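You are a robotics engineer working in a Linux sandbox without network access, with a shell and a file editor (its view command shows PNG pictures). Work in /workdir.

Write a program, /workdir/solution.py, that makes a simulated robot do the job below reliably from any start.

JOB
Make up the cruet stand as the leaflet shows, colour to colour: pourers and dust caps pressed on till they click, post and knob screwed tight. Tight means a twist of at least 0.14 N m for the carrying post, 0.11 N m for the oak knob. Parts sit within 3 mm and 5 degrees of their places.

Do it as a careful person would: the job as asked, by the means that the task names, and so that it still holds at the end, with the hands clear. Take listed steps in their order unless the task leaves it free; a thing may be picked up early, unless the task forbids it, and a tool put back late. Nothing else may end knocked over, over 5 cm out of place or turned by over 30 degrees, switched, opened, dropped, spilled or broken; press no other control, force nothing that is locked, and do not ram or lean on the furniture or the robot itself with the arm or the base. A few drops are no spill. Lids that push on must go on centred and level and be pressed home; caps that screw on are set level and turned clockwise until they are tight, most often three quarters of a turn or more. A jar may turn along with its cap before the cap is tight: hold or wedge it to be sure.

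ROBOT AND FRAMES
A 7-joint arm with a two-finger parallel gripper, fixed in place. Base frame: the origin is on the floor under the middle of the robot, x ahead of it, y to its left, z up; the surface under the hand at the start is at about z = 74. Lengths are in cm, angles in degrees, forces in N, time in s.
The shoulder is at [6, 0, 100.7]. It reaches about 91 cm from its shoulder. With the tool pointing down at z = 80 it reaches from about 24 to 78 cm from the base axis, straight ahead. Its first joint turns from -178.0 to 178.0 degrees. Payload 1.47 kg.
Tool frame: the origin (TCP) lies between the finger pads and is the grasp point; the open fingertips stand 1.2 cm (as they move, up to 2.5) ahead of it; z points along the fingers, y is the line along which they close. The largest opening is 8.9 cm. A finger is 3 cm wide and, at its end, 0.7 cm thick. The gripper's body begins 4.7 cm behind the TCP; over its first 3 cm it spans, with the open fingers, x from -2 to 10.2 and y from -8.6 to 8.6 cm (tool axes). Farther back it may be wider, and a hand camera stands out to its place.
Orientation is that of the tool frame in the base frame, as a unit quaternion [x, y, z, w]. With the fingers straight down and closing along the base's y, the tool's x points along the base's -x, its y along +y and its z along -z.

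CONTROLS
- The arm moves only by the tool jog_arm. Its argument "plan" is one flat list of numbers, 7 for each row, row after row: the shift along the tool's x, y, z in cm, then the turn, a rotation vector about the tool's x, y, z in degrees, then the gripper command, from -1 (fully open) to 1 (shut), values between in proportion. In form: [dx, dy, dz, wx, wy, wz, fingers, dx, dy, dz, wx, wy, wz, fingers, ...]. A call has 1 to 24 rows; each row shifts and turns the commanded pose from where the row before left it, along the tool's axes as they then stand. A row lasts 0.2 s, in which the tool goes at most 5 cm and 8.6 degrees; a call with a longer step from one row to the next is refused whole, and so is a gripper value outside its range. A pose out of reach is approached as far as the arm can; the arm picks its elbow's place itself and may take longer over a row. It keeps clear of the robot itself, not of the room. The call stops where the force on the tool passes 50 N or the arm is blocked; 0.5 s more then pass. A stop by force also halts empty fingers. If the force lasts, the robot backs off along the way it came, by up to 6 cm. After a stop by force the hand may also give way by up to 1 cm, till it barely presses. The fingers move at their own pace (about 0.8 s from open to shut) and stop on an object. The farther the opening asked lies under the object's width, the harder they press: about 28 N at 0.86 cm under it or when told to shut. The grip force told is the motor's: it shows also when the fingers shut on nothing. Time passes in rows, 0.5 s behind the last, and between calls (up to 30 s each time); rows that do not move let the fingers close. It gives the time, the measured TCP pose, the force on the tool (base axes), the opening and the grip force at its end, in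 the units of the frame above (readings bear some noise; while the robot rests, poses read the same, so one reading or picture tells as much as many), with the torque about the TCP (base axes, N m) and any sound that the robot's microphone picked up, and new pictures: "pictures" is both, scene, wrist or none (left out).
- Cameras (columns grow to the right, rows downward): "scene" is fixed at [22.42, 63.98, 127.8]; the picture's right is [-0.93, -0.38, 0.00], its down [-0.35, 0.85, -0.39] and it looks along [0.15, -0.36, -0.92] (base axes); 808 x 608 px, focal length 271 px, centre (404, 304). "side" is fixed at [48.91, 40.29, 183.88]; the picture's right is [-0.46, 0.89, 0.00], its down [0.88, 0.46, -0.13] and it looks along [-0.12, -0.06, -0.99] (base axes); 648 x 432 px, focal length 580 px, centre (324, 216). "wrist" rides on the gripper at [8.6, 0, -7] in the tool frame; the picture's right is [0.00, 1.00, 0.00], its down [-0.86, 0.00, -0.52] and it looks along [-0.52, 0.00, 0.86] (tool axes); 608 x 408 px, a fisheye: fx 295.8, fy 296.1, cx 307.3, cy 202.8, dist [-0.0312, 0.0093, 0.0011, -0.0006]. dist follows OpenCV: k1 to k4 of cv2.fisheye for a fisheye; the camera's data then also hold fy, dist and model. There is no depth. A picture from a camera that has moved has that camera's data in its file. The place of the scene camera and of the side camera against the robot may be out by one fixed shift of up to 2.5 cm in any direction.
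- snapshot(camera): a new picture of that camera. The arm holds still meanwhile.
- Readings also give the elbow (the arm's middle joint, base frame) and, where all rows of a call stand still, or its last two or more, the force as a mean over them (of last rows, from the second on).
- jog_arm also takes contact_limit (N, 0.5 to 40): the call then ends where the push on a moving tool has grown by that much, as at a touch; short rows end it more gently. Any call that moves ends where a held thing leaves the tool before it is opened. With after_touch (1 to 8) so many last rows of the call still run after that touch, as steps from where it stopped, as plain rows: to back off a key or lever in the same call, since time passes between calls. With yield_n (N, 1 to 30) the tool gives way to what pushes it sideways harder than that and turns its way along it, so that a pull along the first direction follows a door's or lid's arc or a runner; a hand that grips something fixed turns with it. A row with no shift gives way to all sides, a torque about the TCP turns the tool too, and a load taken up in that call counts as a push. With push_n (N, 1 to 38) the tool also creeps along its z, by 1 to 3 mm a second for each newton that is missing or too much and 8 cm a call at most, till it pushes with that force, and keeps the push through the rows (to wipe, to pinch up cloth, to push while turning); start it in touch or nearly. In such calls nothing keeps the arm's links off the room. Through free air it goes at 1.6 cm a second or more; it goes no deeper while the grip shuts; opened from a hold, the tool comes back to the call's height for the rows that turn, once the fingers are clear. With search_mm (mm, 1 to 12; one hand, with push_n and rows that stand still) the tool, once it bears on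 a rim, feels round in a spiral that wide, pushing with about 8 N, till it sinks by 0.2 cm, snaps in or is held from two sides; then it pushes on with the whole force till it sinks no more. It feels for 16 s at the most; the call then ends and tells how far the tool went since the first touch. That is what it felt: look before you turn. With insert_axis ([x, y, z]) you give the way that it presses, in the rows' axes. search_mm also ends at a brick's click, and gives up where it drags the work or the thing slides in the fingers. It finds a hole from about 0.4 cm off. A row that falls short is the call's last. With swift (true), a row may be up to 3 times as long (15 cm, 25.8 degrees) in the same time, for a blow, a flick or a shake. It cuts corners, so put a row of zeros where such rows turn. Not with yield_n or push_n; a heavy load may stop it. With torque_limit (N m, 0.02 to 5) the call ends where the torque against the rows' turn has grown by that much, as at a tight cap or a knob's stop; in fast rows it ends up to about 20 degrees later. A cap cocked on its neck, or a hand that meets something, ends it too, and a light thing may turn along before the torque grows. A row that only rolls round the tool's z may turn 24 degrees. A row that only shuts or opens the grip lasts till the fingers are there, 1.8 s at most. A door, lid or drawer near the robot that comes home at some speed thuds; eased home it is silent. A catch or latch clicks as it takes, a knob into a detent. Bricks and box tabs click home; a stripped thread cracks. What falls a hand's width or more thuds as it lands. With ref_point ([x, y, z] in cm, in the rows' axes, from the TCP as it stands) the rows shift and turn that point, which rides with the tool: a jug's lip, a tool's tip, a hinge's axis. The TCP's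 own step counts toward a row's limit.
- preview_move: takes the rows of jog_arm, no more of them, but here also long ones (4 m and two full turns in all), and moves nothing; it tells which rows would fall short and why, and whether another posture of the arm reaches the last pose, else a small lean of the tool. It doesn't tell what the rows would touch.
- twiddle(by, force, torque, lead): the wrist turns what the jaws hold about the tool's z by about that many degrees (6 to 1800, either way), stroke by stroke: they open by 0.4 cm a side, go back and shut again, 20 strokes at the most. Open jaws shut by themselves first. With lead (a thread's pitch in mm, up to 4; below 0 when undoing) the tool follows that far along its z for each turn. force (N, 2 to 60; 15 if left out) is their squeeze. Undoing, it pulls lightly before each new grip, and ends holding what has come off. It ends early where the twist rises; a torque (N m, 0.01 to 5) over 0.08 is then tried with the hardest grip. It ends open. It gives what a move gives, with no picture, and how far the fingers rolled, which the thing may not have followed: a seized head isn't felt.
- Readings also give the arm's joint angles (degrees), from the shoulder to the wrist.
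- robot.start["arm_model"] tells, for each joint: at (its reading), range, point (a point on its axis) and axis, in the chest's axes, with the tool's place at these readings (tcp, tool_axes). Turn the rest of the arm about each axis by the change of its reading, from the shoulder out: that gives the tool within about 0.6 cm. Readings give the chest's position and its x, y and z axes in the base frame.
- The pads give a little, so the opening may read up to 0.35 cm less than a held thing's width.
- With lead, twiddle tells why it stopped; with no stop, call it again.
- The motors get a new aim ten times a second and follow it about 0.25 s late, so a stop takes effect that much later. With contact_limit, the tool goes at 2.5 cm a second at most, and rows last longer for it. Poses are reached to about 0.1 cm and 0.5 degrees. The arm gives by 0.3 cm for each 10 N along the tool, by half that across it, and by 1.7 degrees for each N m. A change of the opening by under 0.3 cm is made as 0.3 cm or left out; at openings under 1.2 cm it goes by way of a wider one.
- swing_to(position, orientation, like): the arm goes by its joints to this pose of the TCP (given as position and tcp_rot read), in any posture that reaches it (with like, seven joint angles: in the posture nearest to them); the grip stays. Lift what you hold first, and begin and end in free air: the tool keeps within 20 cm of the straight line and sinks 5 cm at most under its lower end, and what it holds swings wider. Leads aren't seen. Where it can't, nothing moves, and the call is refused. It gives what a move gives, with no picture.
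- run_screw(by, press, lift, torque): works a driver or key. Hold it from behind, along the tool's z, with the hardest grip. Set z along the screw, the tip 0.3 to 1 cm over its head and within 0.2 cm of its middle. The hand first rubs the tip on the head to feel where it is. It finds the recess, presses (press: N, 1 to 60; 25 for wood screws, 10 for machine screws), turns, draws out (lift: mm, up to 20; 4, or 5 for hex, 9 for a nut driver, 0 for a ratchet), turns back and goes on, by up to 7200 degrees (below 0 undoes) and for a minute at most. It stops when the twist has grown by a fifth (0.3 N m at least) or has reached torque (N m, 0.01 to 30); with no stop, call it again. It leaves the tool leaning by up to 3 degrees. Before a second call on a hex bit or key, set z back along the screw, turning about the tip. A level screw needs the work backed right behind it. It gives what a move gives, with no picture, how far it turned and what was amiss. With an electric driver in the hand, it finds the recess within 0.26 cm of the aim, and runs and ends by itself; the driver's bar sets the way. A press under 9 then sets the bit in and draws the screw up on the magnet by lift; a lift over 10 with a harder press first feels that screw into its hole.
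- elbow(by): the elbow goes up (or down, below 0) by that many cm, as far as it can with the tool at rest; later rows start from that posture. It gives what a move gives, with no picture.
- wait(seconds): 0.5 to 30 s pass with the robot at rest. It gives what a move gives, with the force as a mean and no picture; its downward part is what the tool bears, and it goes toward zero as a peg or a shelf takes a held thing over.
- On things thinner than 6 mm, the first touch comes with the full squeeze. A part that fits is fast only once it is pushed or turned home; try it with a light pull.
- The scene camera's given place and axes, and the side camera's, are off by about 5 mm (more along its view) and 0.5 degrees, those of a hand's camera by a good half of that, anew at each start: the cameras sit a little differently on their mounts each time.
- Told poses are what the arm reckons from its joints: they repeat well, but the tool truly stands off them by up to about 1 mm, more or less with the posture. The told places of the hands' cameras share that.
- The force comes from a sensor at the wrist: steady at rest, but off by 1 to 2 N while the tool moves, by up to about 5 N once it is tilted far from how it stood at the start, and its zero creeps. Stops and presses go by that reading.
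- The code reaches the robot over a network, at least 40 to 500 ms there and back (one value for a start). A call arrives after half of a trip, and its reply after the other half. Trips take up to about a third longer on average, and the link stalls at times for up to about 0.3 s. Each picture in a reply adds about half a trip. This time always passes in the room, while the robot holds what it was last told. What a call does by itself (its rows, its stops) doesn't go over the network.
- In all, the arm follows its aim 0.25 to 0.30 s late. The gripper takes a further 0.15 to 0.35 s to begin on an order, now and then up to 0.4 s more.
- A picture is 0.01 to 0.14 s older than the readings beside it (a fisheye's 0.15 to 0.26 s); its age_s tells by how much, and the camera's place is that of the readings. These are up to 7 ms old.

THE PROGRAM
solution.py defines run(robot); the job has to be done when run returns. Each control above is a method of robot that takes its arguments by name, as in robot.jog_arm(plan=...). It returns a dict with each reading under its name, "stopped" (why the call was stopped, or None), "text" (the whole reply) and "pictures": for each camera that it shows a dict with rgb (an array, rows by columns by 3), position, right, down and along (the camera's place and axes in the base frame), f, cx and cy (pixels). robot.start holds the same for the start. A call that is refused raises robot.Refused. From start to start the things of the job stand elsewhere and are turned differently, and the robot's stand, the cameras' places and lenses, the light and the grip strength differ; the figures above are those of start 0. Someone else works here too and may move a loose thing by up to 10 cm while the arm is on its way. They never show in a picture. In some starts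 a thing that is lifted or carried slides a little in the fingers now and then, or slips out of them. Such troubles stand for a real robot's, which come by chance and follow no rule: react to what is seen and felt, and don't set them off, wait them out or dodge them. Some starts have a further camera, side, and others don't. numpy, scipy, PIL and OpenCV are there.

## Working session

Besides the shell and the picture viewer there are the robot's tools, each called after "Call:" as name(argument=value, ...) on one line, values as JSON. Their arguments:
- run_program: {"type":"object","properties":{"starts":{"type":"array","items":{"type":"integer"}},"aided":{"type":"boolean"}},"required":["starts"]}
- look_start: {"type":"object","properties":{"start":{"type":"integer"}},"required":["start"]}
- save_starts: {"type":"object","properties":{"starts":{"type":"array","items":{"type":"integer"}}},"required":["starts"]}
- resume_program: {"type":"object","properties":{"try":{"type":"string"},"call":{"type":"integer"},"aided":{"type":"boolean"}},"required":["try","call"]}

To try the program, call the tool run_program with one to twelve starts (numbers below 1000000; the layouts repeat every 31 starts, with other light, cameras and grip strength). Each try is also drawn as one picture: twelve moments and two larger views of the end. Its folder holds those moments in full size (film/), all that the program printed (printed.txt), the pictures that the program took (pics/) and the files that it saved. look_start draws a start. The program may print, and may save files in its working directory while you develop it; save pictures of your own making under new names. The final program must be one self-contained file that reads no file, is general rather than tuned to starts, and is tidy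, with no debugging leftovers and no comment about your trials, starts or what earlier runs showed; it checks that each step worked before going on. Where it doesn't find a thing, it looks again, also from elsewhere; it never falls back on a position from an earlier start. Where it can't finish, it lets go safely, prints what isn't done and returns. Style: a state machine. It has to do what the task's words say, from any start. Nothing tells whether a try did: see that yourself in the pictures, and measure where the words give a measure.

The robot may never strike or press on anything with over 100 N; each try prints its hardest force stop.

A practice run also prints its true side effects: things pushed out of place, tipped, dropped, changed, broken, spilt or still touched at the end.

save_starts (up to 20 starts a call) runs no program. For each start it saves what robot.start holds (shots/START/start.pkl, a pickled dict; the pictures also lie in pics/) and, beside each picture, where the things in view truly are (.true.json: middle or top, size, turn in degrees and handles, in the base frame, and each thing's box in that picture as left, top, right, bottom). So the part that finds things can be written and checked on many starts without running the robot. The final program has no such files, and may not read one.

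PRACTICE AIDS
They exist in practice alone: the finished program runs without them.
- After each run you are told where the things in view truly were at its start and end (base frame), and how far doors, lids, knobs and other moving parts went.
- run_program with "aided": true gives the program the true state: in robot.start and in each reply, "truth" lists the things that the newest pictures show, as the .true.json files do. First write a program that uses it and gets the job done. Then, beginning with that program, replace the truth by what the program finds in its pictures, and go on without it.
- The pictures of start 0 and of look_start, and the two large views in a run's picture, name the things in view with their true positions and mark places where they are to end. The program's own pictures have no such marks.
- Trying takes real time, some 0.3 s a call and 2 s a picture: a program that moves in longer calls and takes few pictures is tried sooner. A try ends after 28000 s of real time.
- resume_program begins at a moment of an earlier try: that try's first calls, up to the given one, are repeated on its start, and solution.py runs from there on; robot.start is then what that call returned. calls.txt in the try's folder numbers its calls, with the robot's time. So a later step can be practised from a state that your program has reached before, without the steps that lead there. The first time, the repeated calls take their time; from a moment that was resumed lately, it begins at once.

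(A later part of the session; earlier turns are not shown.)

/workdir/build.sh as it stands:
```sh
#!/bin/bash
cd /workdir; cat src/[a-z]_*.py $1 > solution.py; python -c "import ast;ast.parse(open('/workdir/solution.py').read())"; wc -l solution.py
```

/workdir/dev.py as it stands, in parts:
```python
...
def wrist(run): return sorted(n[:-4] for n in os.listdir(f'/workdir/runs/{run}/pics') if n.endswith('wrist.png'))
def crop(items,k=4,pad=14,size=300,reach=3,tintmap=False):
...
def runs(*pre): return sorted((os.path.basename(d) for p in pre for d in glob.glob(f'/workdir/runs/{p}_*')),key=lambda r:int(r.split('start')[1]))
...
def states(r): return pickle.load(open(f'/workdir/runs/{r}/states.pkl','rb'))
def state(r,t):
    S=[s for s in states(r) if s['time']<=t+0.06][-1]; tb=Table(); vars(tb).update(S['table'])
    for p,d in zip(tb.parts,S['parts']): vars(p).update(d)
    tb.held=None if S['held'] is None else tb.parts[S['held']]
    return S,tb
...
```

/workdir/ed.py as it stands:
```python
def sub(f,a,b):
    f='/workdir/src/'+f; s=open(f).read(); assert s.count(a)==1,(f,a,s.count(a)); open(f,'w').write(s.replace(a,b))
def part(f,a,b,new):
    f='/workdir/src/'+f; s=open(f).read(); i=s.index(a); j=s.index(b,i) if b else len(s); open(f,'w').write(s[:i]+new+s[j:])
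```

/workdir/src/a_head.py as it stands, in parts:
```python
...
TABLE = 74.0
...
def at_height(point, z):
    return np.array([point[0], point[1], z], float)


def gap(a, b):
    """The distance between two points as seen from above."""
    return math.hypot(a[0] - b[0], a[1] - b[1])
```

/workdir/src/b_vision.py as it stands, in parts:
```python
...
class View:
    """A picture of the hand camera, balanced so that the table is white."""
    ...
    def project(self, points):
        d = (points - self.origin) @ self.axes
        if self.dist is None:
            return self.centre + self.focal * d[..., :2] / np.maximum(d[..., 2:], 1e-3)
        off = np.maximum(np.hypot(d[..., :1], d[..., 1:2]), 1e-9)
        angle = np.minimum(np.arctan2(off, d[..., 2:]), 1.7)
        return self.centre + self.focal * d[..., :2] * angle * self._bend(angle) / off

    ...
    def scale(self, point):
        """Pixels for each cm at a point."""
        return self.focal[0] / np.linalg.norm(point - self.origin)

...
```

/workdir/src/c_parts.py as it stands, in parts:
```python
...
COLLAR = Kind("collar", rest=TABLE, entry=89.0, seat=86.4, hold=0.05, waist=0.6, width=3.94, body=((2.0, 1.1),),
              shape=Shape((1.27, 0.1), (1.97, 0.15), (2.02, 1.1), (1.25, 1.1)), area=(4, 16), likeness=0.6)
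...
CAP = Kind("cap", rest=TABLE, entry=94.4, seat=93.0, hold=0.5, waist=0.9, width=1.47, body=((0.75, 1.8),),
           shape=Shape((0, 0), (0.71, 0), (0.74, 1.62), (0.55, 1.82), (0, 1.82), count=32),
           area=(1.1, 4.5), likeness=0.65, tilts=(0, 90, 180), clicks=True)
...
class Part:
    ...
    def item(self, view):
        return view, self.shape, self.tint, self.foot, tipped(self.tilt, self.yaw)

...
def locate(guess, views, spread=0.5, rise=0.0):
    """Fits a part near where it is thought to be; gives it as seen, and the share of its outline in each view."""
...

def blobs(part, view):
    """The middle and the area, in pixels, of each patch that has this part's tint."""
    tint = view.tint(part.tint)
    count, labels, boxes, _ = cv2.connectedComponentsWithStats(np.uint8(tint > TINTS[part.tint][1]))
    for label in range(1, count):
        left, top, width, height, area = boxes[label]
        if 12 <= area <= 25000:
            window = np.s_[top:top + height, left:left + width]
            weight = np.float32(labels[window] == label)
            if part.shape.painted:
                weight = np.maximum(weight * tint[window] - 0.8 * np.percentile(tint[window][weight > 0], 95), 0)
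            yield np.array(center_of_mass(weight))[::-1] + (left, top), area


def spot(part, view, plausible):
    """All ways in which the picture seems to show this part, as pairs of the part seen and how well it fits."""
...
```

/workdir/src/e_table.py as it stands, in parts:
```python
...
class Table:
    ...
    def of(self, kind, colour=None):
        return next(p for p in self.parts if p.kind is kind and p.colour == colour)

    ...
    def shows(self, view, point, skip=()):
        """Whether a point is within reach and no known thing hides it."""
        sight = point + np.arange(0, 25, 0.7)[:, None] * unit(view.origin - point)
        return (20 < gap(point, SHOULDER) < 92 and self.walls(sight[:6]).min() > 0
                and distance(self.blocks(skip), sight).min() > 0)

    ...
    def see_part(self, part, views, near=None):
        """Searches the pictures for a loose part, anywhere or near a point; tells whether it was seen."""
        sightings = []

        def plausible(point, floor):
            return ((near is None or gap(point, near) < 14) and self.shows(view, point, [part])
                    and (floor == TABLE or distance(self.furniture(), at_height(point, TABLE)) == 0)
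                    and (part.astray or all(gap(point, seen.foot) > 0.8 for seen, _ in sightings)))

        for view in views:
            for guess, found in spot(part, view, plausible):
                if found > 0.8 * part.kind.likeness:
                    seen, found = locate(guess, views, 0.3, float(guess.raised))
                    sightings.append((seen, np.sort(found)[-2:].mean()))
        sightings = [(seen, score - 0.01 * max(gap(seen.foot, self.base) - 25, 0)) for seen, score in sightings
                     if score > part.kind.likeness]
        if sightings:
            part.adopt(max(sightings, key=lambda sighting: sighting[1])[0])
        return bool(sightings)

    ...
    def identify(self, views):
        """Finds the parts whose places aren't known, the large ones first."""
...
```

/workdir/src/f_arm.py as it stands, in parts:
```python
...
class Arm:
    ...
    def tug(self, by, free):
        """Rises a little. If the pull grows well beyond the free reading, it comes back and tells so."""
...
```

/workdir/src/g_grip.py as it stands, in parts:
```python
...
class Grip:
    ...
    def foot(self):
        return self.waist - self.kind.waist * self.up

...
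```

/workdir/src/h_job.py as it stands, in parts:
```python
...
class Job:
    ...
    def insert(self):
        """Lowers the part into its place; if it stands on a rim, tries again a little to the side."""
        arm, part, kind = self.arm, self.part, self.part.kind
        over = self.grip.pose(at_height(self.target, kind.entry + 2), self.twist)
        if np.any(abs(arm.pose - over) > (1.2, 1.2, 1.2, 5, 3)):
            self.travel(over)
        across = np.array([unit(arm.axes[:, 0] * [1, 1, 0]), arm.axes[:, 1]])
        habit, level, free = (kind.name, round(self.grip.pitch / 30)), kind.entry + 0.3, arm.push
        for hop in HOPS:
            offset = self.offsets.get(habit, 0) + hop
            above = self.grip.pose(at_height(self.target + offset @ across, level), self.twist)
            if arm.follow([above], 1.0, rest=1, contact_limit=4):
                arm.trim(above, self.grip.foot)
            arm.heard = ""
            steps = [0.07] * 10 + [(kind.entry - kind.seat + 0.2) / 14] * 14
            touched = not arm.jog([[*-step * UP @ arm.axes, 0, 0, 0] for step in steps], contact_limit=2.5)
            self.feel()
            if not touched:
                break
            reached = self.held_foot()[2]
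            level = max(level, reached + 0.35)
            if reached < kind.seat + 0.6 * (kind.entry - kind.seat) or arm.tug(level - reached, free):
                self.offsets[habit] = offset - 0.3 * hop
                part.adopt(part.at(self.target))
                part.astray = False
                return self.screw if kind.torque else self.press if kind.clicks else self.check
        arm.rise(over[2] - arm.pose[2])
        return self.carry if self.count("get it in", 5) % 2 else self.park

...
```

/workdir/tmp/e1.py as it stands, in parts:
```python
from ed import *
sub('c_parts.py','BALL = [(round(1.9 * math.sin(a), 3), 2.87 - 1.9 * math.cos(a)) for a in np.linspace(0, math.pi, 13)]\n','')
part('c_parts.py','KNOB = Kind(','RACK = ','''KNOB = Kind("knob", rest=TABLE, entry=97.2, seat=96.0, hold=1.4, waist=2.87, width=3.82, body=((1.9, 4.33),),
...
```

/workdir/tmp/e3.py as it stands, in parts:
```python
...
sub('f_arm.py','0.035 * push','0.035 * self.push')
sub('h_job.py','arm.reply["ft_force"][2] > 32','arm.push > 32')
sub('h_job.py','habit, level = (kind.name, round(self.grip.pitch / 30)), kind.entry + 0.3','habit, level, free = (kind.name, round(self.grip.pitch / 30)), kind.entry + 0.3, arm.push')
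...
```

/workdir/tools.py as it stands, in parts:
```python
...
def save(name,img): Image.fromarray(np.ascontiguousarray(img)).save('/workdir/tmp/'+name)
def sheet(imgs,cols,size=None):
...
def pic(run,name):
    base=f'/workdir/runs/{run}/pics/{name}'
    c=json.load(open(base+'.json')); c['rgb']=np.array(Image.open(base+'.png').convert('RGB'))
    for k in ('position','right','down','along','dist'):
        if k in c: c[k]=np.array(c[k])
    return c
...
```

View /workdir/tmp/a.png

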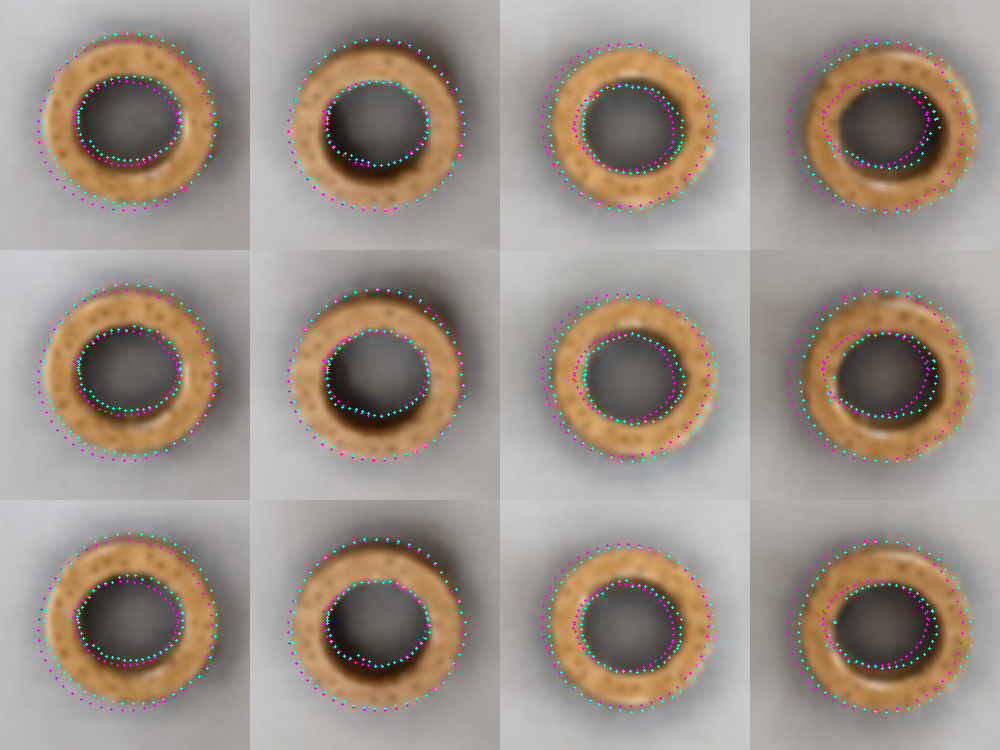

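```bash
cd /workdir; cat > tmp/w9.py <<'E'
from dev import *
ims=[]
for r,t,groups in (('037_start52',609.8,(('242','243','244','245','246','248'),)),('037_start55',1248.6,(('533','534','535','537'),('546','547','548','549')))):
  S,tb=state(r,t); p=tb.parts[S['part']]; fix=S['arm']['fix']
  print(p,p.foot,p.astray,[(str(q),q.foot.round(1)) for q in tb.parts if q.foot is not None and gap(q.foot,p.foot)<8])
  for names in groups:
    V=[View(pic(r,n+'_wrist'),fix) for n in names]
    seen,found=locate(p,V,0.4); print(seen.foot,found)
    for v in V:
        print('  ',[(s.foot.round(1),s.tilt,round(f,2)) for s,f in spot(p,v,lambda pt,fl: gap(pt,p.foot)<5 and fl==TABLE)], [(px.round(),round(a/v.scale(p.foot)**2,1)) for px,a in blobs(p,v) if np.linalg.norm(px-v.project(p.waist))<40])
        ims.append(crop([seen.item(v)],size=200,pad=25))
save('a.png',sheet(ims,6))
E
./p tmp/w9.py | sed 's/np.float64//g; s/array//g'
```

```text
cap (green) [19.77209216 56.11477412 74.        ] False [('cap (green)', ([19.8, 56.1, 74. ]))]
[19.78872073 56.14091853 74.        ] [0.9487678  0.95553129 0.         0.49710963 0.72111972 0.1820302 ]
   [(([19.7, 56.2, 74. ]), 0, (0.99))] [(([ 91., 228.]), (2.7))]
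   [(([19.8, 56.1, 74. ]), 0, (0.99))] [(([138., 246.]), (2.7))]
   [] []
   [(([19.8, 56. , 74. ]), 0, (0.99))] [(([120.,  92.]), (2.6))]
   [(([19.9, 56.2, 74. ]), 0, (0.98))] [(([224., 273.]), (2.6))]
   [(([20.1, 56.1, 74. ]), 0, (0.71))] [(([424., 249.]), (2.2))]
cap (blue) [54.60219073 21.87271291 74.735     ] True [('cap (blue)', ([54.6, 21.9, 74.7]))]
[54.56901611 21.8875386  74.735     ] [0.17323365 0.53467773 0.63645033 0.38923101]
   [(([54.9, 20.9, 74. ]), 0, (0.19)), (([55.4, 20.2, 74.7]), 90, (0.7)), (([55.4, 20.1, 74.7]), 90, (0.71)), (([54.9, 20.8, 75.8]), 180, (0.23))] [(([347.,  91.]), (2.8))]
   [(([54.9, 21.3, 74. ]), 0, (0.31)), (([54.5, 21.9, 74.7]), 90, (0.8)), (([54.4, 21.8, 74.7]), 90, (0.82)), (([54.9, 21.3, 75.8]), 180, (0.2))] [(([252.,  97.]), (2.7))]
   [(([55. , 21.1, 74. ]), 0, (0.53)), (([54.5, 21.9, 74.7]), 90, (0.76)), (([54.5, 21.9, 74.7]), 90, (0.76)), (([55.1, 21.1, 75.8]), 180, (0.34))] [(([249., 177.]), (2.9))]
   [(([55. , 20.9, 74. ]), 0, (0.4)), (([55.5, 20.3, 74.7]), 90, (0.75)), (([55.5, 20.3, 74.7]), 90, (0.75)), (([54.9, 20.8, 75.8]), 180, (0.26))] [(([329., 203.]), (3.0))]
[54.61243532 21.82780964 74.735     ] [0.42513379 0.25835027 0.56378586 0.65083269]
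   [(([54.9, 21.1, 74. ]), 0, (0.42)), (([55.5, 20.2, 74.7]), 90, (0.74)), (([55.5, 20.2, 74.7]), 90, (0.77)), (([55. , 20.9, 75.8]), 180, (0.31))] [(([305., 144.]), (2.8))]
   [(([55. , 21.2, 74. ]), 0, (0.27)), (([55.3, 20.2, 74.7]), 90, (0.73)), (([55.3, 20.3, 74.7]), 90, (0.74)), (([55.1, 21.1, 75.8]), 180, (0.25))] [(([303., 146.]), (2.6))]
   [(([55.1, 21.3, 74. ]), 0, (0.36)), (([54.5, 21.9, 74.7]), 90, (0.75)), (([54.6, 21.9, 74.7]), 90, (0.79)), (([55.1, 21.3, 75.8]), 180, (0.23))] [(([304., 147.]), (2.8))]
   [(([55., 21., 74.]), 0, (0.4)), (([54.6, 21.8, 74.7]), 90, (0.79)), (([54.6, 21.8, 74.7]), 90, (0.81)), (([54.9, 21. , 75.8]), 180, (0.25))] [(([308., 147.]), (2.9))]
```

View /workdir/tmp/a.png

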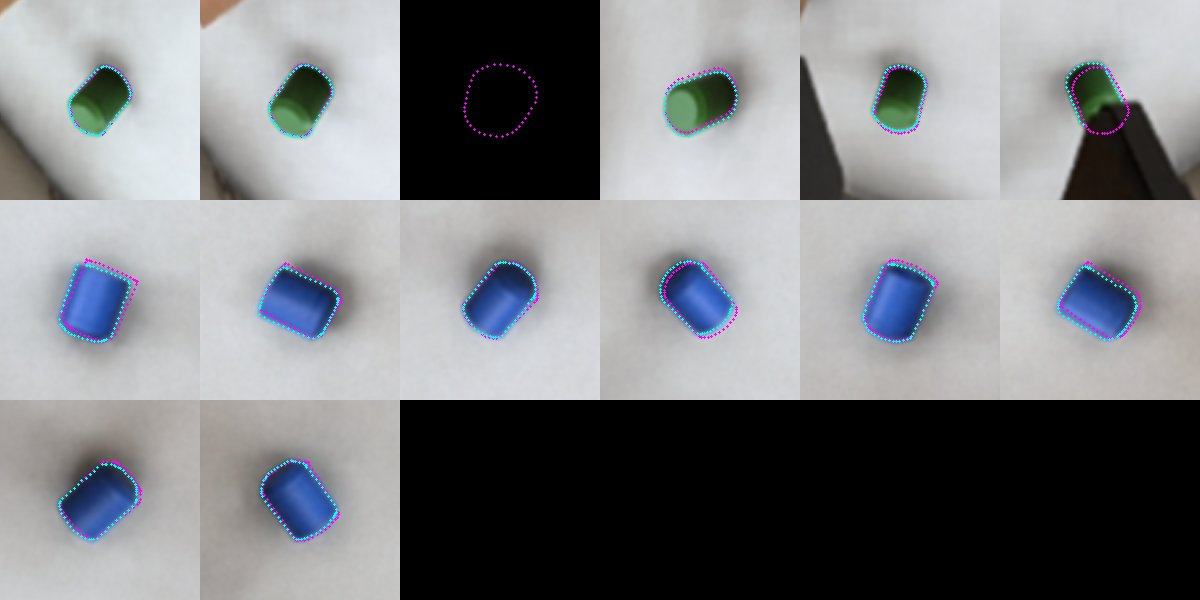

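```bash
cd /workdir; cat > tmp/w9.py <<'E'
from dev import *
ims=[]
for r,t,groups in (('037_start52',609.8,(('242','243','244','245','246','248'),)),):
  S,tb=state(r,t); p=tb.of(CAP,'blue'); fix=S['arm']['fix']
  print(p,p.foot,p.astray,[(str(q),q.foot.round(1)) for q in tb.parts if q.foot is not None and gap(q.foot,p.foot)<12],tb.rack)
  for names in groups:
    V=[View(pic(r,n+'_wrist'),fix) for n in names]
    seen,found=locate(p,V,0.4); print(seen.foot,found)
    for v in V:
        print('  ',tb.shows(v,p.waist,[p]),[(s.foot.round(1),s.tilt,round(f,2)) for s,f in spot(p,v,lambda pt,fl: gap(pt,p.foot)<5 and fl==TABLE)], [(px.round(),round(a/v.scale(p.foot)**2,1)) for px,a in blobs(p,v) if np.linalg.norm(px-v.project(p.waist))<40])
        ims.append(crop([seen.item(v)],size=200,pad=45))
save('a.png',sheet(ims,6))
E
./p tmp/w9.py | sed 's/np.float64//g; s/array//g'; grep -n "t5[5-7][0-9]\." runs/037_start52/log.txt | cut -c1-200
```

```text
cap (blue) [32.4247318  56.10548805 74.        ] False [('cap (blue)', ([32.4, 56.1, 74. ]))] [23.98496394 62.76152842 -0.88104842]
[32.45507142 56.03403806 74.        ] [0.         0.60376262 0.14605134 0.51829993 0.48607887 0.12430273]
   True [(([33.3, 54.3, 74. ]), 0, (0.72))] [(([224., 159.]), (2.8))]
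   True [(([32.4, 56. , 74. ]), 0, (0.61))] [(([280., 181.]), (2.2))]
   True [(([32.6, 55.8, 74. ]), 0, (0.97))] [(([332., 136.]), (2.5))]
   True [(([32.4, 56. , 74. ]), 0, (0.89))] [(([297., 120.]), (2.1))]
   True [(([32.5, 56.1, 74. ]), 0, (0.87))] [(([277., 148.]), (2.3))]
   True [(([32.7, 56.1, 74. ]), 0, (0.98))] [(([303., 170.]), (2.7))]
69:t554.7 insert>press pourer (blue) q3 28 n5 cpu0 w 2.55 g 24.9 F [0.2, 0.4, 0.7] foot [ 8.22 51.3  87.34]  <touch z91.68>
70:t562.4 press>check pourer (blue) q3 28 n6 cpu0 w 2.55 g 25.3 F [0.8, -0.9, 16.2] foot [ 8.2  51.41 87.23]  <snap F16.2 z91.57>
71:t569.2 check>choose pourer (blue) q3 30 n5 cpu0 
72:t572.9 approach>approach cap (blue) q3 14 n1 cpu0 pitch 0 twist 0 cost 2.4 foot [33.3  54.34 74.  ] 
73:t574.7 approach>inspect cap (blue) q3 15 n1 cpu0 pitch 0 twist 0 cost 2.4 foot [33.3  54.34 74.  ] 
```

View /workdir/tmp/a.png

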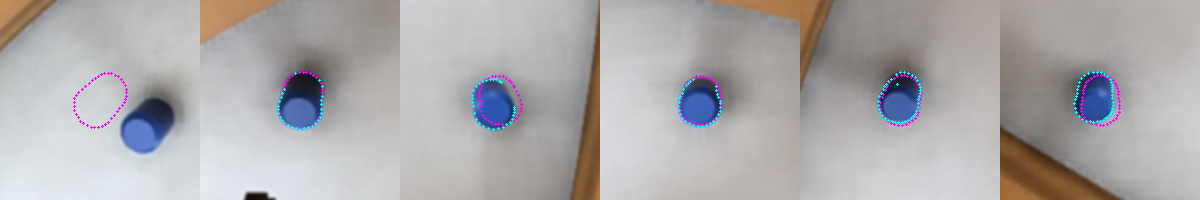

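```bash
cd /workdir; cp -r src tmp/src_before; ./p - <<'E'
from ed import *
sub('c_parts.py','''def blobs(part, view):''','''def agreement(part, views):
    """How well the two best views show a part here, though each may see it a little aside."""
    fits = [locate(part, [view], 0.2) for view in views]
    return np.mean(sorted(found[0] * math.exp(-gap(seen.waist, part.waist) ** 2) for seen, found in fits)[-2:])


def blobs(part, view):''')
sub('e_table.py','''                    seen, found = locate(guess, views, 0.3, float(guess.raised))
                    sightings.append((seen, np.sort(found)[-2:].mean()))
''','''                    seen, _ = locate(guess, views, 0.3, float(guess.raised))
                    sightings.append((seen, agreement(seen, views)))
''')
sub('h_job.py','''        habit, level, free = (kind.name, round(self.grip.pitch / 30)), kind.entry + 0.3, arm.push
''','''        habit, rim, free = (kind.name, round(self.grip.pitch / 30)), kind.entry, arm.push
''')
sub('h_job.py','''at_height(self.target + offset @ across, level), self.twist)''','''at_height(self.target + offset @ across, rim + 0.3), self.twist)''')
sub('h_job.py','''            level = max(level, reached + 0.35)
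            if reached < kind.seat + 0.6 * (kind.entry - kind.seat) or arm.tug(level - reached, free):
''','''            rim = max(rim, reached)
            if reached < rim - 0.4 * (kind.entry - kind.seat) or arm.tug(rim + 0.35 - reached, free):
''')
E
cat > tmp/x1.py <<'E'
from dev import *
import time
from multiprocessing import Pool
def one(r):
    S=states(r)[0]; S,tb=state(r,S['time']); fix=S['arm']['fix']
    W=[n for n in wrist(r) if n[:3]!='000']
    # survey pictures: until the first approach
    ncalls=[l.split() for l in open(f'/workdir/runs/{r}/calls.txt') if l[0].isdigit()]
    V=[]; 
    for n in W[:16]:
        v=View(pic(r,n),fix); V.append(v)
        if len(V)>=10: break
    old=[None if p.foot is None else p.foot.copy() for p in tb.parts]
    for p in tb.parts: p.foot=None
    t0=time.process_time(); tb.identify(V); dt=time.process_time()-t0
    new=[p.foot for p in tb.parts]; out=[]
    for p,o in zip(tb.parts,old):
        same=[q.foot for q in tb.parts if q.kind is p.kind and q.foot is not None] if p.kind is COLLAR else [p.foot]
        if o is None or p.foot is None or min(gap(o,f) for f in same)>0.4: out.append((str(p),o,p.foot))
    return r,round(dt,1),out
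with Pool(8) as P:
    for x in P.imap(one,runs('027','037')): print(x)
E
nproc; ./p tmp/x1.py | sed 's/np.float64//g; s/array//g' | cut -c1-250
```

```text
2
('027_start31', 5.7, [])
('027_start32', 6.0, [])
('027_start33', 6.3, [])
('027_start34', 5.9, [])
('027_start35', 6.4, [])
('027_start36', 5.9, [])
('027_start37', 6.0, [])
('027_start38', 5.9, [])
('027_start39', 6.0, [])
('027_start40', 5.6, [])
('027_start41', 5.2, [])
('027_start42', 5.5, [])
('037_start51', 5.4, [])
('037_start52', 5.0, [])
('037_start53', 5.5, [])
('037_start54', 4.6, [])
('037_start55', 3.9, [])
('037_start56', 3.6, [])
('037_start57', 3.4, [])
('037_start58', 3.3, [])
('037_start59', 3.3, [])
('037_start60', 3.2, [('cruet (green)', None, None)])
('037_start61', 3.4, [])
('037_start62', 3.1, [])
```

```bash
cd /workdir; cat tmp/opt.py; cat > tmp/opt.py <<'E'

_SEED=7
_DROP={'collar':0.2,'pourer':0.25,'cap':0.25,'knob':0.5,'cruet':0.15}
_SLIDE={'collar':0.1,'pourer':0.15,'cap':0.15,'knob':0.3,'cruet':0.15,'post':0.3}
E
./build.sh "dbg.py tmp/opt.py hook_slip.py"
```

```text
_SEED=1; _DROP=dict(collar=0.3,pourer=0.3,cap=0.3,knob=0.5,cruet=0.1); _SLIDE=dict(post=0.6,knob=0.7,cap=0.2,pourer=0.2,cruet=0.2,collar=0.1)
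1764 solution.py
```

Call:
run_program(starts=[63,64,65,66,67,68,69,70], aided=true)

```text
start 63: the program ran to its end; ended at 444 s after 145 calls; force stops 0; side effects: none; picture: runs/038_start63/film.png
truly, at the start (base frame, cm): marble cruet base middle [6.2, 57.8, 76.1], turned 87.0 degrees; olive oil cruet middle [-16.9, 52.8, 80.9], turned 179.0 degrees; cork drip collar middle [49.3, 33.6, 74.5], turned 36.0 degrees; sunflower oil cruet middle [-7.6, 38.6, 80.9], turned 157.0 degrees; cork drip collar middle [27.1, 48.6, 74.5], turned -180.0 degrees; wine vinegar cruet middle [0.5, 40.4, 80.9], turned -19.0 degrees; cork drip collar middle [36.9, 29.1, 74.5], turned -13.0 degrees; rice vinegar cruet middle [24.2, 41.9, 80.9], turned 161.0 degrees; cork drip collar middle [41.8, 49.6, 74.5], turned 171.0 degrees; carrying post middle [46.6, 58.4, 84.7], turned -90.0 degrees; green pourer middle [32.3, 58.3, 79.0], turned 0.0 degrees; green dust cap middle [21.4, 62.3, 74.9], turned -20.0 degrees; yellow pourer middle [41.3, 58.3, 79.0], turned 0.0 degrees; yellow dust cap middle [39.3, 71.1, 74.9], turned -95.0 degrees; red pourer middle [27.8, 58.2, 79.0], turned 0.0 degrees; red dust cap middle [54.5, 59.0, 74.9], turned 165.0 degrees
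truly, at the end (base frame, cm): marble cruet base middle [6.2, 57.8, 76.1], turned 87.0 degrees; olive oil cruet middle [-11.8, 53.4, 76.4], turned 87.0 degrees; cork drip collar middle [49.3, 33.6, 74.5], turned 36.0 degrees; sunflower oil cruet middle [1.7, 62.8, 82.1], turned 142.0 degrees; cork drip collar middle [27.1, 48.6, 74.5], turned -180.0 degrees; wine vinegar cruet middle [10.6, 52.9, 82.1], turned -31.0 degrees; cork drip collar middle [36.9, 29.1, 74.5], turned -13.0 degrees; rice vinegar cruet middle [11.0, 62.3, 82.1], turned 170.0 degrees; cork drip collar middle [41.8, 49.6, 74.5], turned 171.0 degrees; carrying post middle [6.2, 57.8, 87.0], turned -55.0 degrees; green pourer middle [32.3, 58.3, 79.0], turned 0.0 degrees; green dust cap middle [21.4, 62.3, 74.9], turned -20.0 degrees; yellow pourer middle [41.3, 58.3, 79.0], turned 0.0 degrees; yellow dust cap middle [39.3, 71.1, 74.9], turned -95.0 degrees; red pourer middle [27.8, 58.2, 79.0], turned 0.0 degrees; red dust cap middle [54.5, 59.0, 74.9], turned 165.0 degrees
Stopping: cruet (green): too many goes to find it
Not done: cruet (green)
Not done: collar (blue)
Not done: collar (red)
Not done: collar (yellow)
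Not done: collar (green)
Not done: pourer (blue)
Not done: pourer (red)
Not done: pourer (yellow)
Not done: pourer (green)
Not done: cap (blue)
Not done: cap (red)
Not done: cap (yellow)
Not done: cap (green)
Not done: knob

start 64: the program ran to its end; ended at 785 s after 311 calls; force stops 0; side effects: none; picture: runs/038_start64/film.png
truly, at the start (base frame, cm): marble cruet base middle [12.3, 57.7, 76.1], turned -2.0 degrees; olive oil cruet middle [-16.2, 43.9, 80.9], turned -164.0 degrees; cork drip collar middle [36.2, 71.2, 74.5], turned 93.0 degrees; sunflower oil cruet middle [-5.1, 41.1, 80.9], turned 86.0 degrees; cork drip collar middle [33.3, 42.3, 74.5], turned -130.0 degrees; wine vinegar cruet middle [-10.9, 57.4, 80.9], turned 149.0 degrees; cork drip collar middle [43.7, 46.2, 74.5], turned 81.0 degrees; rice vinegar cruet middle [-3.6, 52.4, 80.9], turned 90.0 degrees; cork drip collar middle [41.5, 54.0, 74.5], turned 20.0 degrees; carrying post middle [45.3, 62.6, 84.7], turned -88.0 degrees; green pourer middle [31.0, 62.2, 79.0], turned 2.0 degrees; green dust cap middle [22.7, 43.6, 74.9], turned 111.0 degrees; yellow pourer middle [40.0, 62.5, 79.0], turned 2.0 degrees; yellow dust cap middle [32.3, 35.9, 74.9], turned 164.0 degrees; red pourer middle [26.5, 62.1, 79.0], turned 2.0 degrees; red dust cap middle [53.2, 60.4, 74.9], turned 119.0 degrees
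truly, at the end (base frame, cm): marble cruet base middle [12.3, 57.7, 76.1], turned -2.0 degrees; olive oil cruet middle [7.8, 62.7, 82.1], turned 168.0 degrees; cork drip collar middle [17.2, 62.1, 86.9], turned -165.0 degrees; sunflower oil cruet middle [17.2, 62.2, 82.1], turned 51.0 degrees; cork drip collar middle [16.8, 52.9, 86.9], turned -107.0 degrees; wine vinegar cruet middle [7.4, 53.3, 82.1], turned 122.0 degrees; cork drip collar middle [7.4, 53.2, 86.9], turned 109.0 degrees; rice vinegar cruet middle [16.9, 52.9, 82.1], turned 68.0 degrees; cork drip collar middle [7.8, 62.8, 86.9], turned 71.0 degrees; carrying post middle [12.3, 57.7, 87.0], turned -63.0 degrees; green pourer middle [7.8, 62.7, 90.8], turned 71.0 degrees; green dust cap middle [7.8, 62.7, 93.9], turned 125.0 degrees; yellow pourer middle [17.2, 62.2, 90.8], turned 10.0 degrees; yellow dust cap middle [13.7, 55.6, 77.5], turned -140.0 degrees; red pourer middle [7.4, 53.3, 90.8], turned 48.0 degrees; red dust cap middle [7.4, 53.3, 93.9], turned 165.0 degrees
Stopping: no room to take cap (yellow)
Not done: cap (yellow)
Not done: knob

start 65: the program ran to its end; ended at 773 s after 249 calls; force stops 0; side effects: cruet pourer green on the floor; picture: runs/038_start65/film.png
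truly, at the start (base frame, cm): marble cruet base middle [48.0, 9.6, 76.1], turned 4.0 degrees; olive oil cruet middle [60.5, 34.2, 80.9], turned -12.0 degrees; cork drip collar middle [39.0, -35.0, 74.5], turned -92.0 degrees; sunflower oil cruet middle [42.0, 42.8, 80.9], turned -164.0 degrees; cork drip collar middle [64.1, 2.3, 74.5], turned 21.0 degrees; wine vinegar cruet middle [33.5, 22.8, 80.9], turned 140.0 degrees; cork drip collar middle [47.8, -5.0, 74.5], turned -75.0 degrees; rice vinegar cruet middle [28.9, 35.6, 80.9], turned 175.0 degrees; cork drip collar middle [31.9, -26.0, 74.5], turned -179.0 degrees; carrying post middle [57.5, -27.3, 84.7], turned 180.0 degrees; green pourer middle [57.5, -13.0, 79.0], turned -90.0 degrees; green dust cap middle [39.5, -8.9, 74.9], turned -5.0 degrees; yellow pourer middle [57.5, -22.0, 79.0], turned -90.0 degrees; yellow dust cap middle [69.9, -14.4, 74.9], turned -22.0 degrees; red pourer middle [57.5, -8.5, 79.0], turned -90.0 degrees; red dust cap middle [35.4, 5.1, 74.9], turned -8.0 degrees
truly, at the end (base frame, cm): marble cruet base middle [48.0, 9.6, 76.1], turned 4.0 degrees; olive oil cruet middle [42.9, 13.9, 82.1], turned -43.0 degrees; cork drip collar middle [42.8, 13.9, 86.9], turned -45.0 degrees; sunflower oil cruet middle [52.3, 14.6, 82.1], turned 173.0 degrees; cork drip collar middle [43.6, 4.6, 86.9], turned -14.0 degrees; wine vinegar cruet middle [43.7, 4.5, 82.1], turned 108.0 degrees; cork drip collar middle [52.9, 5.1, 86.9], turned -41.0 degrees; rice vinegar cruet middle [53.0, 5.1, 82.1], turned 104.0 degrees; cork drip collar middle [52.2, 14.6, 86.9], turned -116.0 degrees; carrying post middle [48.0, 9.6, 87.0], turned -142.0 degrees; green pourer middle [18.5, 40.0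, 1.3], turned -117.0 degrees; green dust cap middle [39.5, -8.9, 74.9], turned -5.0 degrees; yellow pourer middle [52.3, 14.6, 90.8], turned -10.0 degrees; yellow dust cap middle [69.9, -14.4, 74.9], turned -22.0 degrees; red pourer middle [43.7, 4.5, 90.8], turned -15.0 degrees; red dust cap middle [32.2, -2.8, 74.7], turned 92.0 degrees
Stopping: pourer (green): too many goes to find it
Not done: pourer (green)
Not done: cap (blue)
Not done: cap (red)
Not done: cap (yellow)
Not done: cap (green)
Not done: knob

start 66: the program ran to its end; ended at 427 s after 140 calls; force stops 0; side effects: none; picture: runs/038_start66/film.png
truly, at the start (base frame, cm): marble cruet base middle [34.8, 40.7, 76.1], turned -134.0 degrees; olive oil cruet middle [8.2, 55.4, 80.9], turned 37.0 degrees; cork drip collar middle [36.9, 23.2, 74.5], turned -52.0 degrees; sunflower oil cruet middle [12.7, 42.2, 80.9], turned 54.0 degrees; cork drip collar middle [43.7, 9.1, 74.5], turned -57.0 degrees; wine vinegar cruet middle [23.5, 59.4, 80.9], turned 101.0 degrees; cork drip collar middle [53.4, 6.8, 74.5], turned 55.0 degrees; rice vinegar cruet middle [18.6, 48.3, 80.9], turned 158.0 degrees; cork drip collar middle [58.3, 23.1, 74.5], turned -141.0 degrees; carrying post middle [70.6, 25.9, 84.7], turned -126.0 degrees; green pourer middle [59.0, 34.3, 79.0], turned -36.0 degrees; green dust cap middle [44.1, 24.0, 74.9], turned 96.0 degrees; yellow pourer middle [66.3, 29.0, 79.0], turned -36.0 degrees; yellow dust cap middle [78.3, 23.3, 74.9], turned -145.0 degrees; red pourer middle [55.3, 36.9, 79.0], turned -36.0 degrees; red dust cap middle [21.3, 31.6, 74.9], turned 11.0 degrees
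truly, at the end (base frame, cm): marble cruet base middle [34.8, 40.7, 76.1], turned -134.0 degrees; olive oil cruet middle [41.4, 40.9, 82.1], turned -21.0 degrees; cork drip collar middle [36.9, 23.2, 74.5], turned -52.0 degrees; sunflower oil cruet middle [34.9, 34.1, 82.1], turned 23.0 degrees; cork drip collar middle [43.7, 9.1, 74.5], turned -57.0 degrees; wine vinegar cruet middle [34.7, 47.4, 82.1], turned 86.0 degrees; cork drip collar middle [53.4, 6.8, 74.5], turned 55.0 degrees; rice vinegar cruet middle [28.3, 40.7, 82.1], turned 123.0 degrees; cork drip collar middle [58.3, 23.1, 74.5], turned -141.0 degrees; carrying post middle [34.8, 40.7, 87.0], turned -102.0 degrees; green pourer middle [59.0, 34.3, 79.0], turned -35.0 degrees; green dust cap middle [44.1, 24.0, 74.9], turned 96.0 degrees; yellow pourer middle [66.3, 29.1, 79.0], turned -36.0 degrees; yellow dust cap middle [78.3, 23.3, 74.9], turned -145.0 degrees; red pourer middle [55.3, 36.9, 79.0], turned -35.0 degrees; red dust cap middle [21.3, 31.6, 74.9], turned 11.0 degrees
Stopping: collar (green): too many goes to find it
Not done: collar (blue)
Not done: collar (red)
Not done: collar (yellow)
Not done: collar (green)
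Not done: pourer (blue)
Not done: pourer (red)
Not done: pourer (yellow)
Not done: pourer (green)
Not done: cap (blue)
Not done: cap (red)
Not done: cap (yellow)
Not done: cap (green)
Not done: knob

start 67: the program ran to its end; ended at 899 s after 402 calls; force stops 0; side effects: cruet collar1 on the floor; picture: runs/038_start67/film.png
truly, at the start (base frame, cm): marble cruet base middle [1.8, 49.6, 76.1], turned -171.0 degrees; olive oil cruet middle [-16.9, 55.7, 80.9], turned -25.0 degrees; cork drip collar middle [19.7, 37.8, 74.5], turned 94.0 degrees; sunflower oil cruet middle [-5.1, 33.0, 80.9], turned 5.0 degrees; cork drip collar middle [12.9, 31.0, 74.5], turned 143.0 degrees; wine vinegar cruet middle [-26.0, 48.7, 80.9], turned -152.0 degrees; cork drip collar middle [41.8, 35.1, 74.5], turned -155.0 degrees; rice vinegar cruet middle [3.1, 29.8, 80.9], turned -85.0 degrees; cork drip collar middle [54.4, 49.6, 74.5], turned 96.0 degrees; carrying post middle [35.9, 46.1, 84.7], turned -113.0 degrees; green pourer middle [22.8, 51.8, 79.0], turned -23.0 degrees; green dust cap middle [32.8, 61.1, 74.9], turned -143.0 degrees; yellow pourer middle [31.1, 48.2, 79.0], turned -23.0 degrees; yellow dust cap middle [34.3, 32.1, 74.9], turned -135.0 degrees; red pourer middle [18.7, 53.6, 79.0], turned -23.0 degrees; red dust cap middle [42.8, 42.5, 74.9], turned -179.0 degrees
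truly, at the end (base frame, cm): marble cruet base middle [1.9, 49.6, 76.1], turned -171.0 degrees; olive oil cruet middle [-16.9, 55.7, 80.9], turned -25.0 degrees; cork drip collar middle [19.7, 37.8, 74.5], turned 94.0 degrees; sunflower oil cruet middle [8.5, 35.9, 76.4], turned -101.0 degrees; cork drip collar middle [59.7, -18.8, 0.5], turned -36.0 degrees; wine vinegar cruet middle [5.7, 54.9, 82.1], turned 166.0 degrees; cork drip collar middle [41.8, 35.1, 74.5], turned -155.0 degrees; rice vinegar cruet middle [-3.6, 53.5, 82.1], turned -80.0 degrees; cork drip collar middle [54.4, 49.6, 74.5], turned 96.0 degrees; carrying post middle [1.9, 49.6, 87.0], turned -63.0 degrees; green pourer middle [22.8, 51.8, 79.0], turned -23.0 degrees; green dust cap middle [32.8, 61.1, 74.9], turned -143.0 degrees; yellow pourer middle [31.1, 48.2, 79.0], turned -23.0 degrees; yellow dust cap middle [34.3, 32.1, 74.9], turned -135.0 degrees; red pourer middle [18.7, 53.6, 79.0], turned -23.0 degrees; red dust cap middle [42.8, 42.5, 74.9], turned -179.0 degrees
Stopping: cruet (yellow): too many goes to find it
Not done: cruet (yellow)
Not done: cruet (green)
Not done: collar (blue)
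Not done: collar (red)
Not done: collar (yellow)
Not done: collar (green)
Not done: pourer (blue)
Not done: pourer (red)
Not done: pourer (yellow)
Not done: pourer (green)
Not done: cap (blue)
Not done: cap (red)
Not done: cap (yellow)
Not done: cap (green)
Not done: knob

start 68: the program ran to its end; ended at 706 s after 239 calls; force stops 0; side effects: none; picture: runs/038_start68/film.png
truly, at the start (base frame, cm): marble cruet base middle [4.0, 44.7, 76.1], turned -81.0 degrees; olive oil cruet middle [-35.2, 55.5, 80.9], turned -106.0 degrees; cork drip collar middle [26.1, 29.5, 74.5], turned -179.0 degrees; sunflower oil cruet middle [-14.8, 59.6, 80.9], turned -13.0 degrees; cork drip collar middle [33.2, 36.4, 74.5], turned -112.0 degrees; wine vinegar cruet middle [-11.1, 41.8, 80.9], turned 51.0 degrees; cork drip collar middle [52.6, 57.6, 74.5], turned 126.0 degrees; rice vinegar cruet middle [-15.5, 29.2, 80.9], turned 47.0 degrees; cork drip collar middle [42.6, 43.7, 74.5], turned -122.0 degrees; carrying post middle [44.6, 56.6, 84.7], turned -92.0 degrees; green pourer middle [30.3, 57.1, 79.0], turned -2.0 degrees; green dust cap middle [50.0, 32.8, 74.9], turned 84.0 degrees; yellow pourer middle [39.3, 56.8, 79.0], turned -2.0 degrees; yellow dust cap middle [3.3, 31.8, 74.9], turned -62.0 degrees; red pourer middle [25.8, 57.3, 79.0], turned -2.0 degrees; red dust cap middle [22.2, 34.0, 74.9], turned 92.0 degrees
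truly, at the end (base frame, cm): marble cruet base middle [4.0, 44.7, 76.1], turned -81.0 degrees; olive oil cruet middle [7.8, 50.0, 82.1], turned -165.0 degrees; cork drip collar middle [0.0, 39.4, 86.9], turned 174.0 degrees; sunflower oil cruet middle [9.3, 40.7, 82.1], turned -36.0 degrees; cork drip collar middle [-1.3, 48.7, 86.9], turned -66.0 degrees; wine vinegar cruet middle [-1.4, 48.6, 82.1], turned 37.0 degrees; cork drip collar middle [7.8, 50.0, 86.9], turned 170.0 degrees; rice vinegar cruet middle [0.0, 39.4, 82.1], turned -91.0 degrees; cork drip collar middle [9.3, 40.7, 86.9], turned -87.0 degrees; carrying post middle [4.0, 44.7, 87.0], turned -49.0 degrees; green pourer middle [7.8, 50.0, 90.8], turned 58.0 degrees; green dust cap middle [50.0, 32.8, 74.9], turned 84.0 degrees; yellow pourer middle [39.4, 56.8, 79.0], turned -2.0 degrees; yellow dust cap middle [3.3, 31.8, 74.9], turned -62.0 degrees; red pourer middle [3.1, 52.6, 80.4], turned 41.0 degrees; red dust cap middle [22.2, 34.0, 74.9], turned 92.0 degrees
Stopping: pourer (red): too many goes to grip it
Not done: pourer (blue)
Not done: pourer (red)
Not done: pourer (yellow)
Not done: cap (blue)
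Not done: cap (red)
Not done: cap (yellow)
Not done: cap (green)
Not done: knob

start 69: the program ran to its end; ended at 934 s after 459 calls; force stops 0; side effects: cruet collar2 is still touched; picture: runs/038_start69/film.png
truly, at the start (base frame, cm): marble cruet base middle [54.3, 12.8, 76.1], turned -5.0 degrees; olive oil cruet middle [39.5, 28.7, 80.9], turned 76.0 degrees; cork drip collar middle [45.4, -24.0, 74.5], turned -39.0 degrees; sunflower oil cruet middle [55.9, -5.4, 80.9], turned -178.0 degrees; cork drip collar middle [32.1, -27.6, 74.5], turned 105.0 degrees; wine vinegar cruet middle [35.1, 9.3, 80.9], turned 113.0 degrees; cork drip collar middle [42.5, -7.4, 74.5], turned -6.0 degrees; rice vinegar cruet middle [59.8, 32.3, 80.9], turned 168.0 degrees; cork drip collar middle [46.5, -38.0, 74.5], turned 121.0 degrees; carrying post middle [64.9, -39.3, 84.7], turned -167.0 degrees; green pourer middle [61.5, -25.4, 79.0], turned -77.0 degrees; green dust cap middle [40.8, -34.4, 74.9], turned -32.0 degrees; yellow pourer middle [63.6, -34.1, 79.0], turned -77.0 degrees; yellow dust cap middle [32.7, -42.6, 74.9], turned 43.0 degrees; red pourer middle [60.5, -21.0, 79.0], turned -77.0 degrees; red dust cap middle [29.0, -45.9, 74.9], turned -20.0 degrees
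truly, at the end (base frame, cm): marble cruet base middle [54.3, 12.8, 76.1], turned -5.0 degrees; olive oil cruet middle [50.0, 18.0, 82.1], turned 57.0 degrees; cork drip collar middle [45.4, -24.0, 74.5], turned -39.0 degrees; sunflower oil cruet middle [59.4, 17.2, 82.1], turned -153.0 degrees; cork drip collar middle [32.1, -27.6, 74.5], turned 105.0 degrees; wine vinegar cruet middle [49.3, 8.5, 82.1], turned 96.0 degrees; cork drip collar middle [11.5, -5.0, 15.9], turned 2.0 degrees; rice vinegar cruet middle [58.5, 7.8, 82.1], turned 115.0 degrees; cork drip collar middle [59.5, 17.2, 86.9], turned -174.0 degrees; carrying post middle [54.3, 12.8, 87.0], turned -95.0 degrees; green pourer middle [61.5, -25.4, 79.0], turned -77.0 degrees; green dust cap middle [40.8, -34.4, 74.9], turned -32.0 degrees; yellow pourer middle [63.6, -34.1, 79.0], turned -77.0 degrees; yellow dust cap middle [32.7, -42.6, 74.9], turned 43.0 degrees; red pourer middle [60.5, -21.0, 79.0], turned -77.0 degrees; red dust cap middle [29.0, -45.9, 74.9], turned -20.0 degrees
Stopping: collar (blue): too many goes to find it
Not done: collar (blue)
Not done: collar (red)
Not done: collar (green)
Not done: pourer (blue)
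Not done: pourer (red)
Not done: pourer (yellow)
Not done: pourer (green)
Not done: cap (blue)
Not done: cap (red)
Not done: cap (yellow)
Not done: cap (green)
Not done: knob

start 70: the program ran to its end; ended at 1363 s after 571 calls; force stops 0; side effects: none; picture: runs/038_start70/film.png
truly, at the start (base frame, cm): marble cruet base middle [12.0, 49.0, 76.1], turned 0.0 degrees; olive oil cruet middle [-10.0, 49.2, 80.9], turned 10.0 degrees; cork drip collar middle [34.6, 40.9, 74.5], turned -88.0 degrees; sunflower oil cruet middle [14.6, 64.5, 80.9], turned 146.0 degrees; cork drip collar middle [44.5, 33.8, 74.5], turned 64.0 degrees; wine vinegar cruet middle [-3.2, 62.9, 80.9], turned -12.0 degrees; cork drip collar middle [18.6, 33.6, 74.5], turned 165.0 degrees; rice vinegar cruet middle [-15.7, 60.6, 80.9], turned -96.0 degrees; cork drip collar middle [48.0, 40.9, 74.5], turned 17.0 degrees; carrying post middle [46.4, 63.1, 84.7], turned -87.0 degrees; green pourer middle [32.1, 62.3, 79.0], turned 3.0 degrees; green dust cap middle [13.2, 28.4, 74.9], turned 126.0 degrees; yellow pourer middle [41.1, 62.8, 79.0], turned 3.0 degrees; yellow dust cap middle [21.4, 28.2, 74.9], turned 127.0 degrees; red pourer middle [27.6, 62.0, 79.0], turned 3.0 degrees; red dust cap middle [31.7, 36.1, 74.9], turned 163.0 degrees
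truly, at the end (base frame, cm): marble cruet base middle [12.0, 49.0, 76.1], turned 0.0 degrees; olive oil cruet middle [7.2, 53.7, 82.1], turned -10.0 degrees; cork drip collar middle [7.2, 44.5, 86.9], turned -55.0 degrees; sunflower oil cruet middle [16.7, 53.7, 82.1], turned 144.0 degrees; cork drip collar middle [16.8, 53.7, 86.9], turned 97.0 degrees; wine vinegar cruet middle [7.2, 44.4, 82.1], turned -33.0 degrees; cork drip collar middle [16.5, 44.4, 86.9], turned -158.0 degrees; rice vinegar cruet middle [16.6, 44.3, 82.1], turned -129.0 degrees; cork drip collar middle [7.3, 53.7, 86.9], turned 71.0 degrees; carrying post middle [12.0, 49.0, 87.0], turned -63.0 degrees; green pourer middle [7.2, 53.7, 90.8], turned 74.0 degrees; green dust cap middle [7.2, 53.7, 93.9], turned 150.0 degrees; yellow pourer middle [16.7, 53.7, 90.8], turned 12.0 degrees; yellow dust cap middle [16.7, 53.7, 93.9], turned 147.0 degrees; red pourer middle [7.2, 44.4, 90.8], turned 50.0 degrees; red dust cap middle [7.2, 44.4, 93.9], turned -163.0 degrees
```

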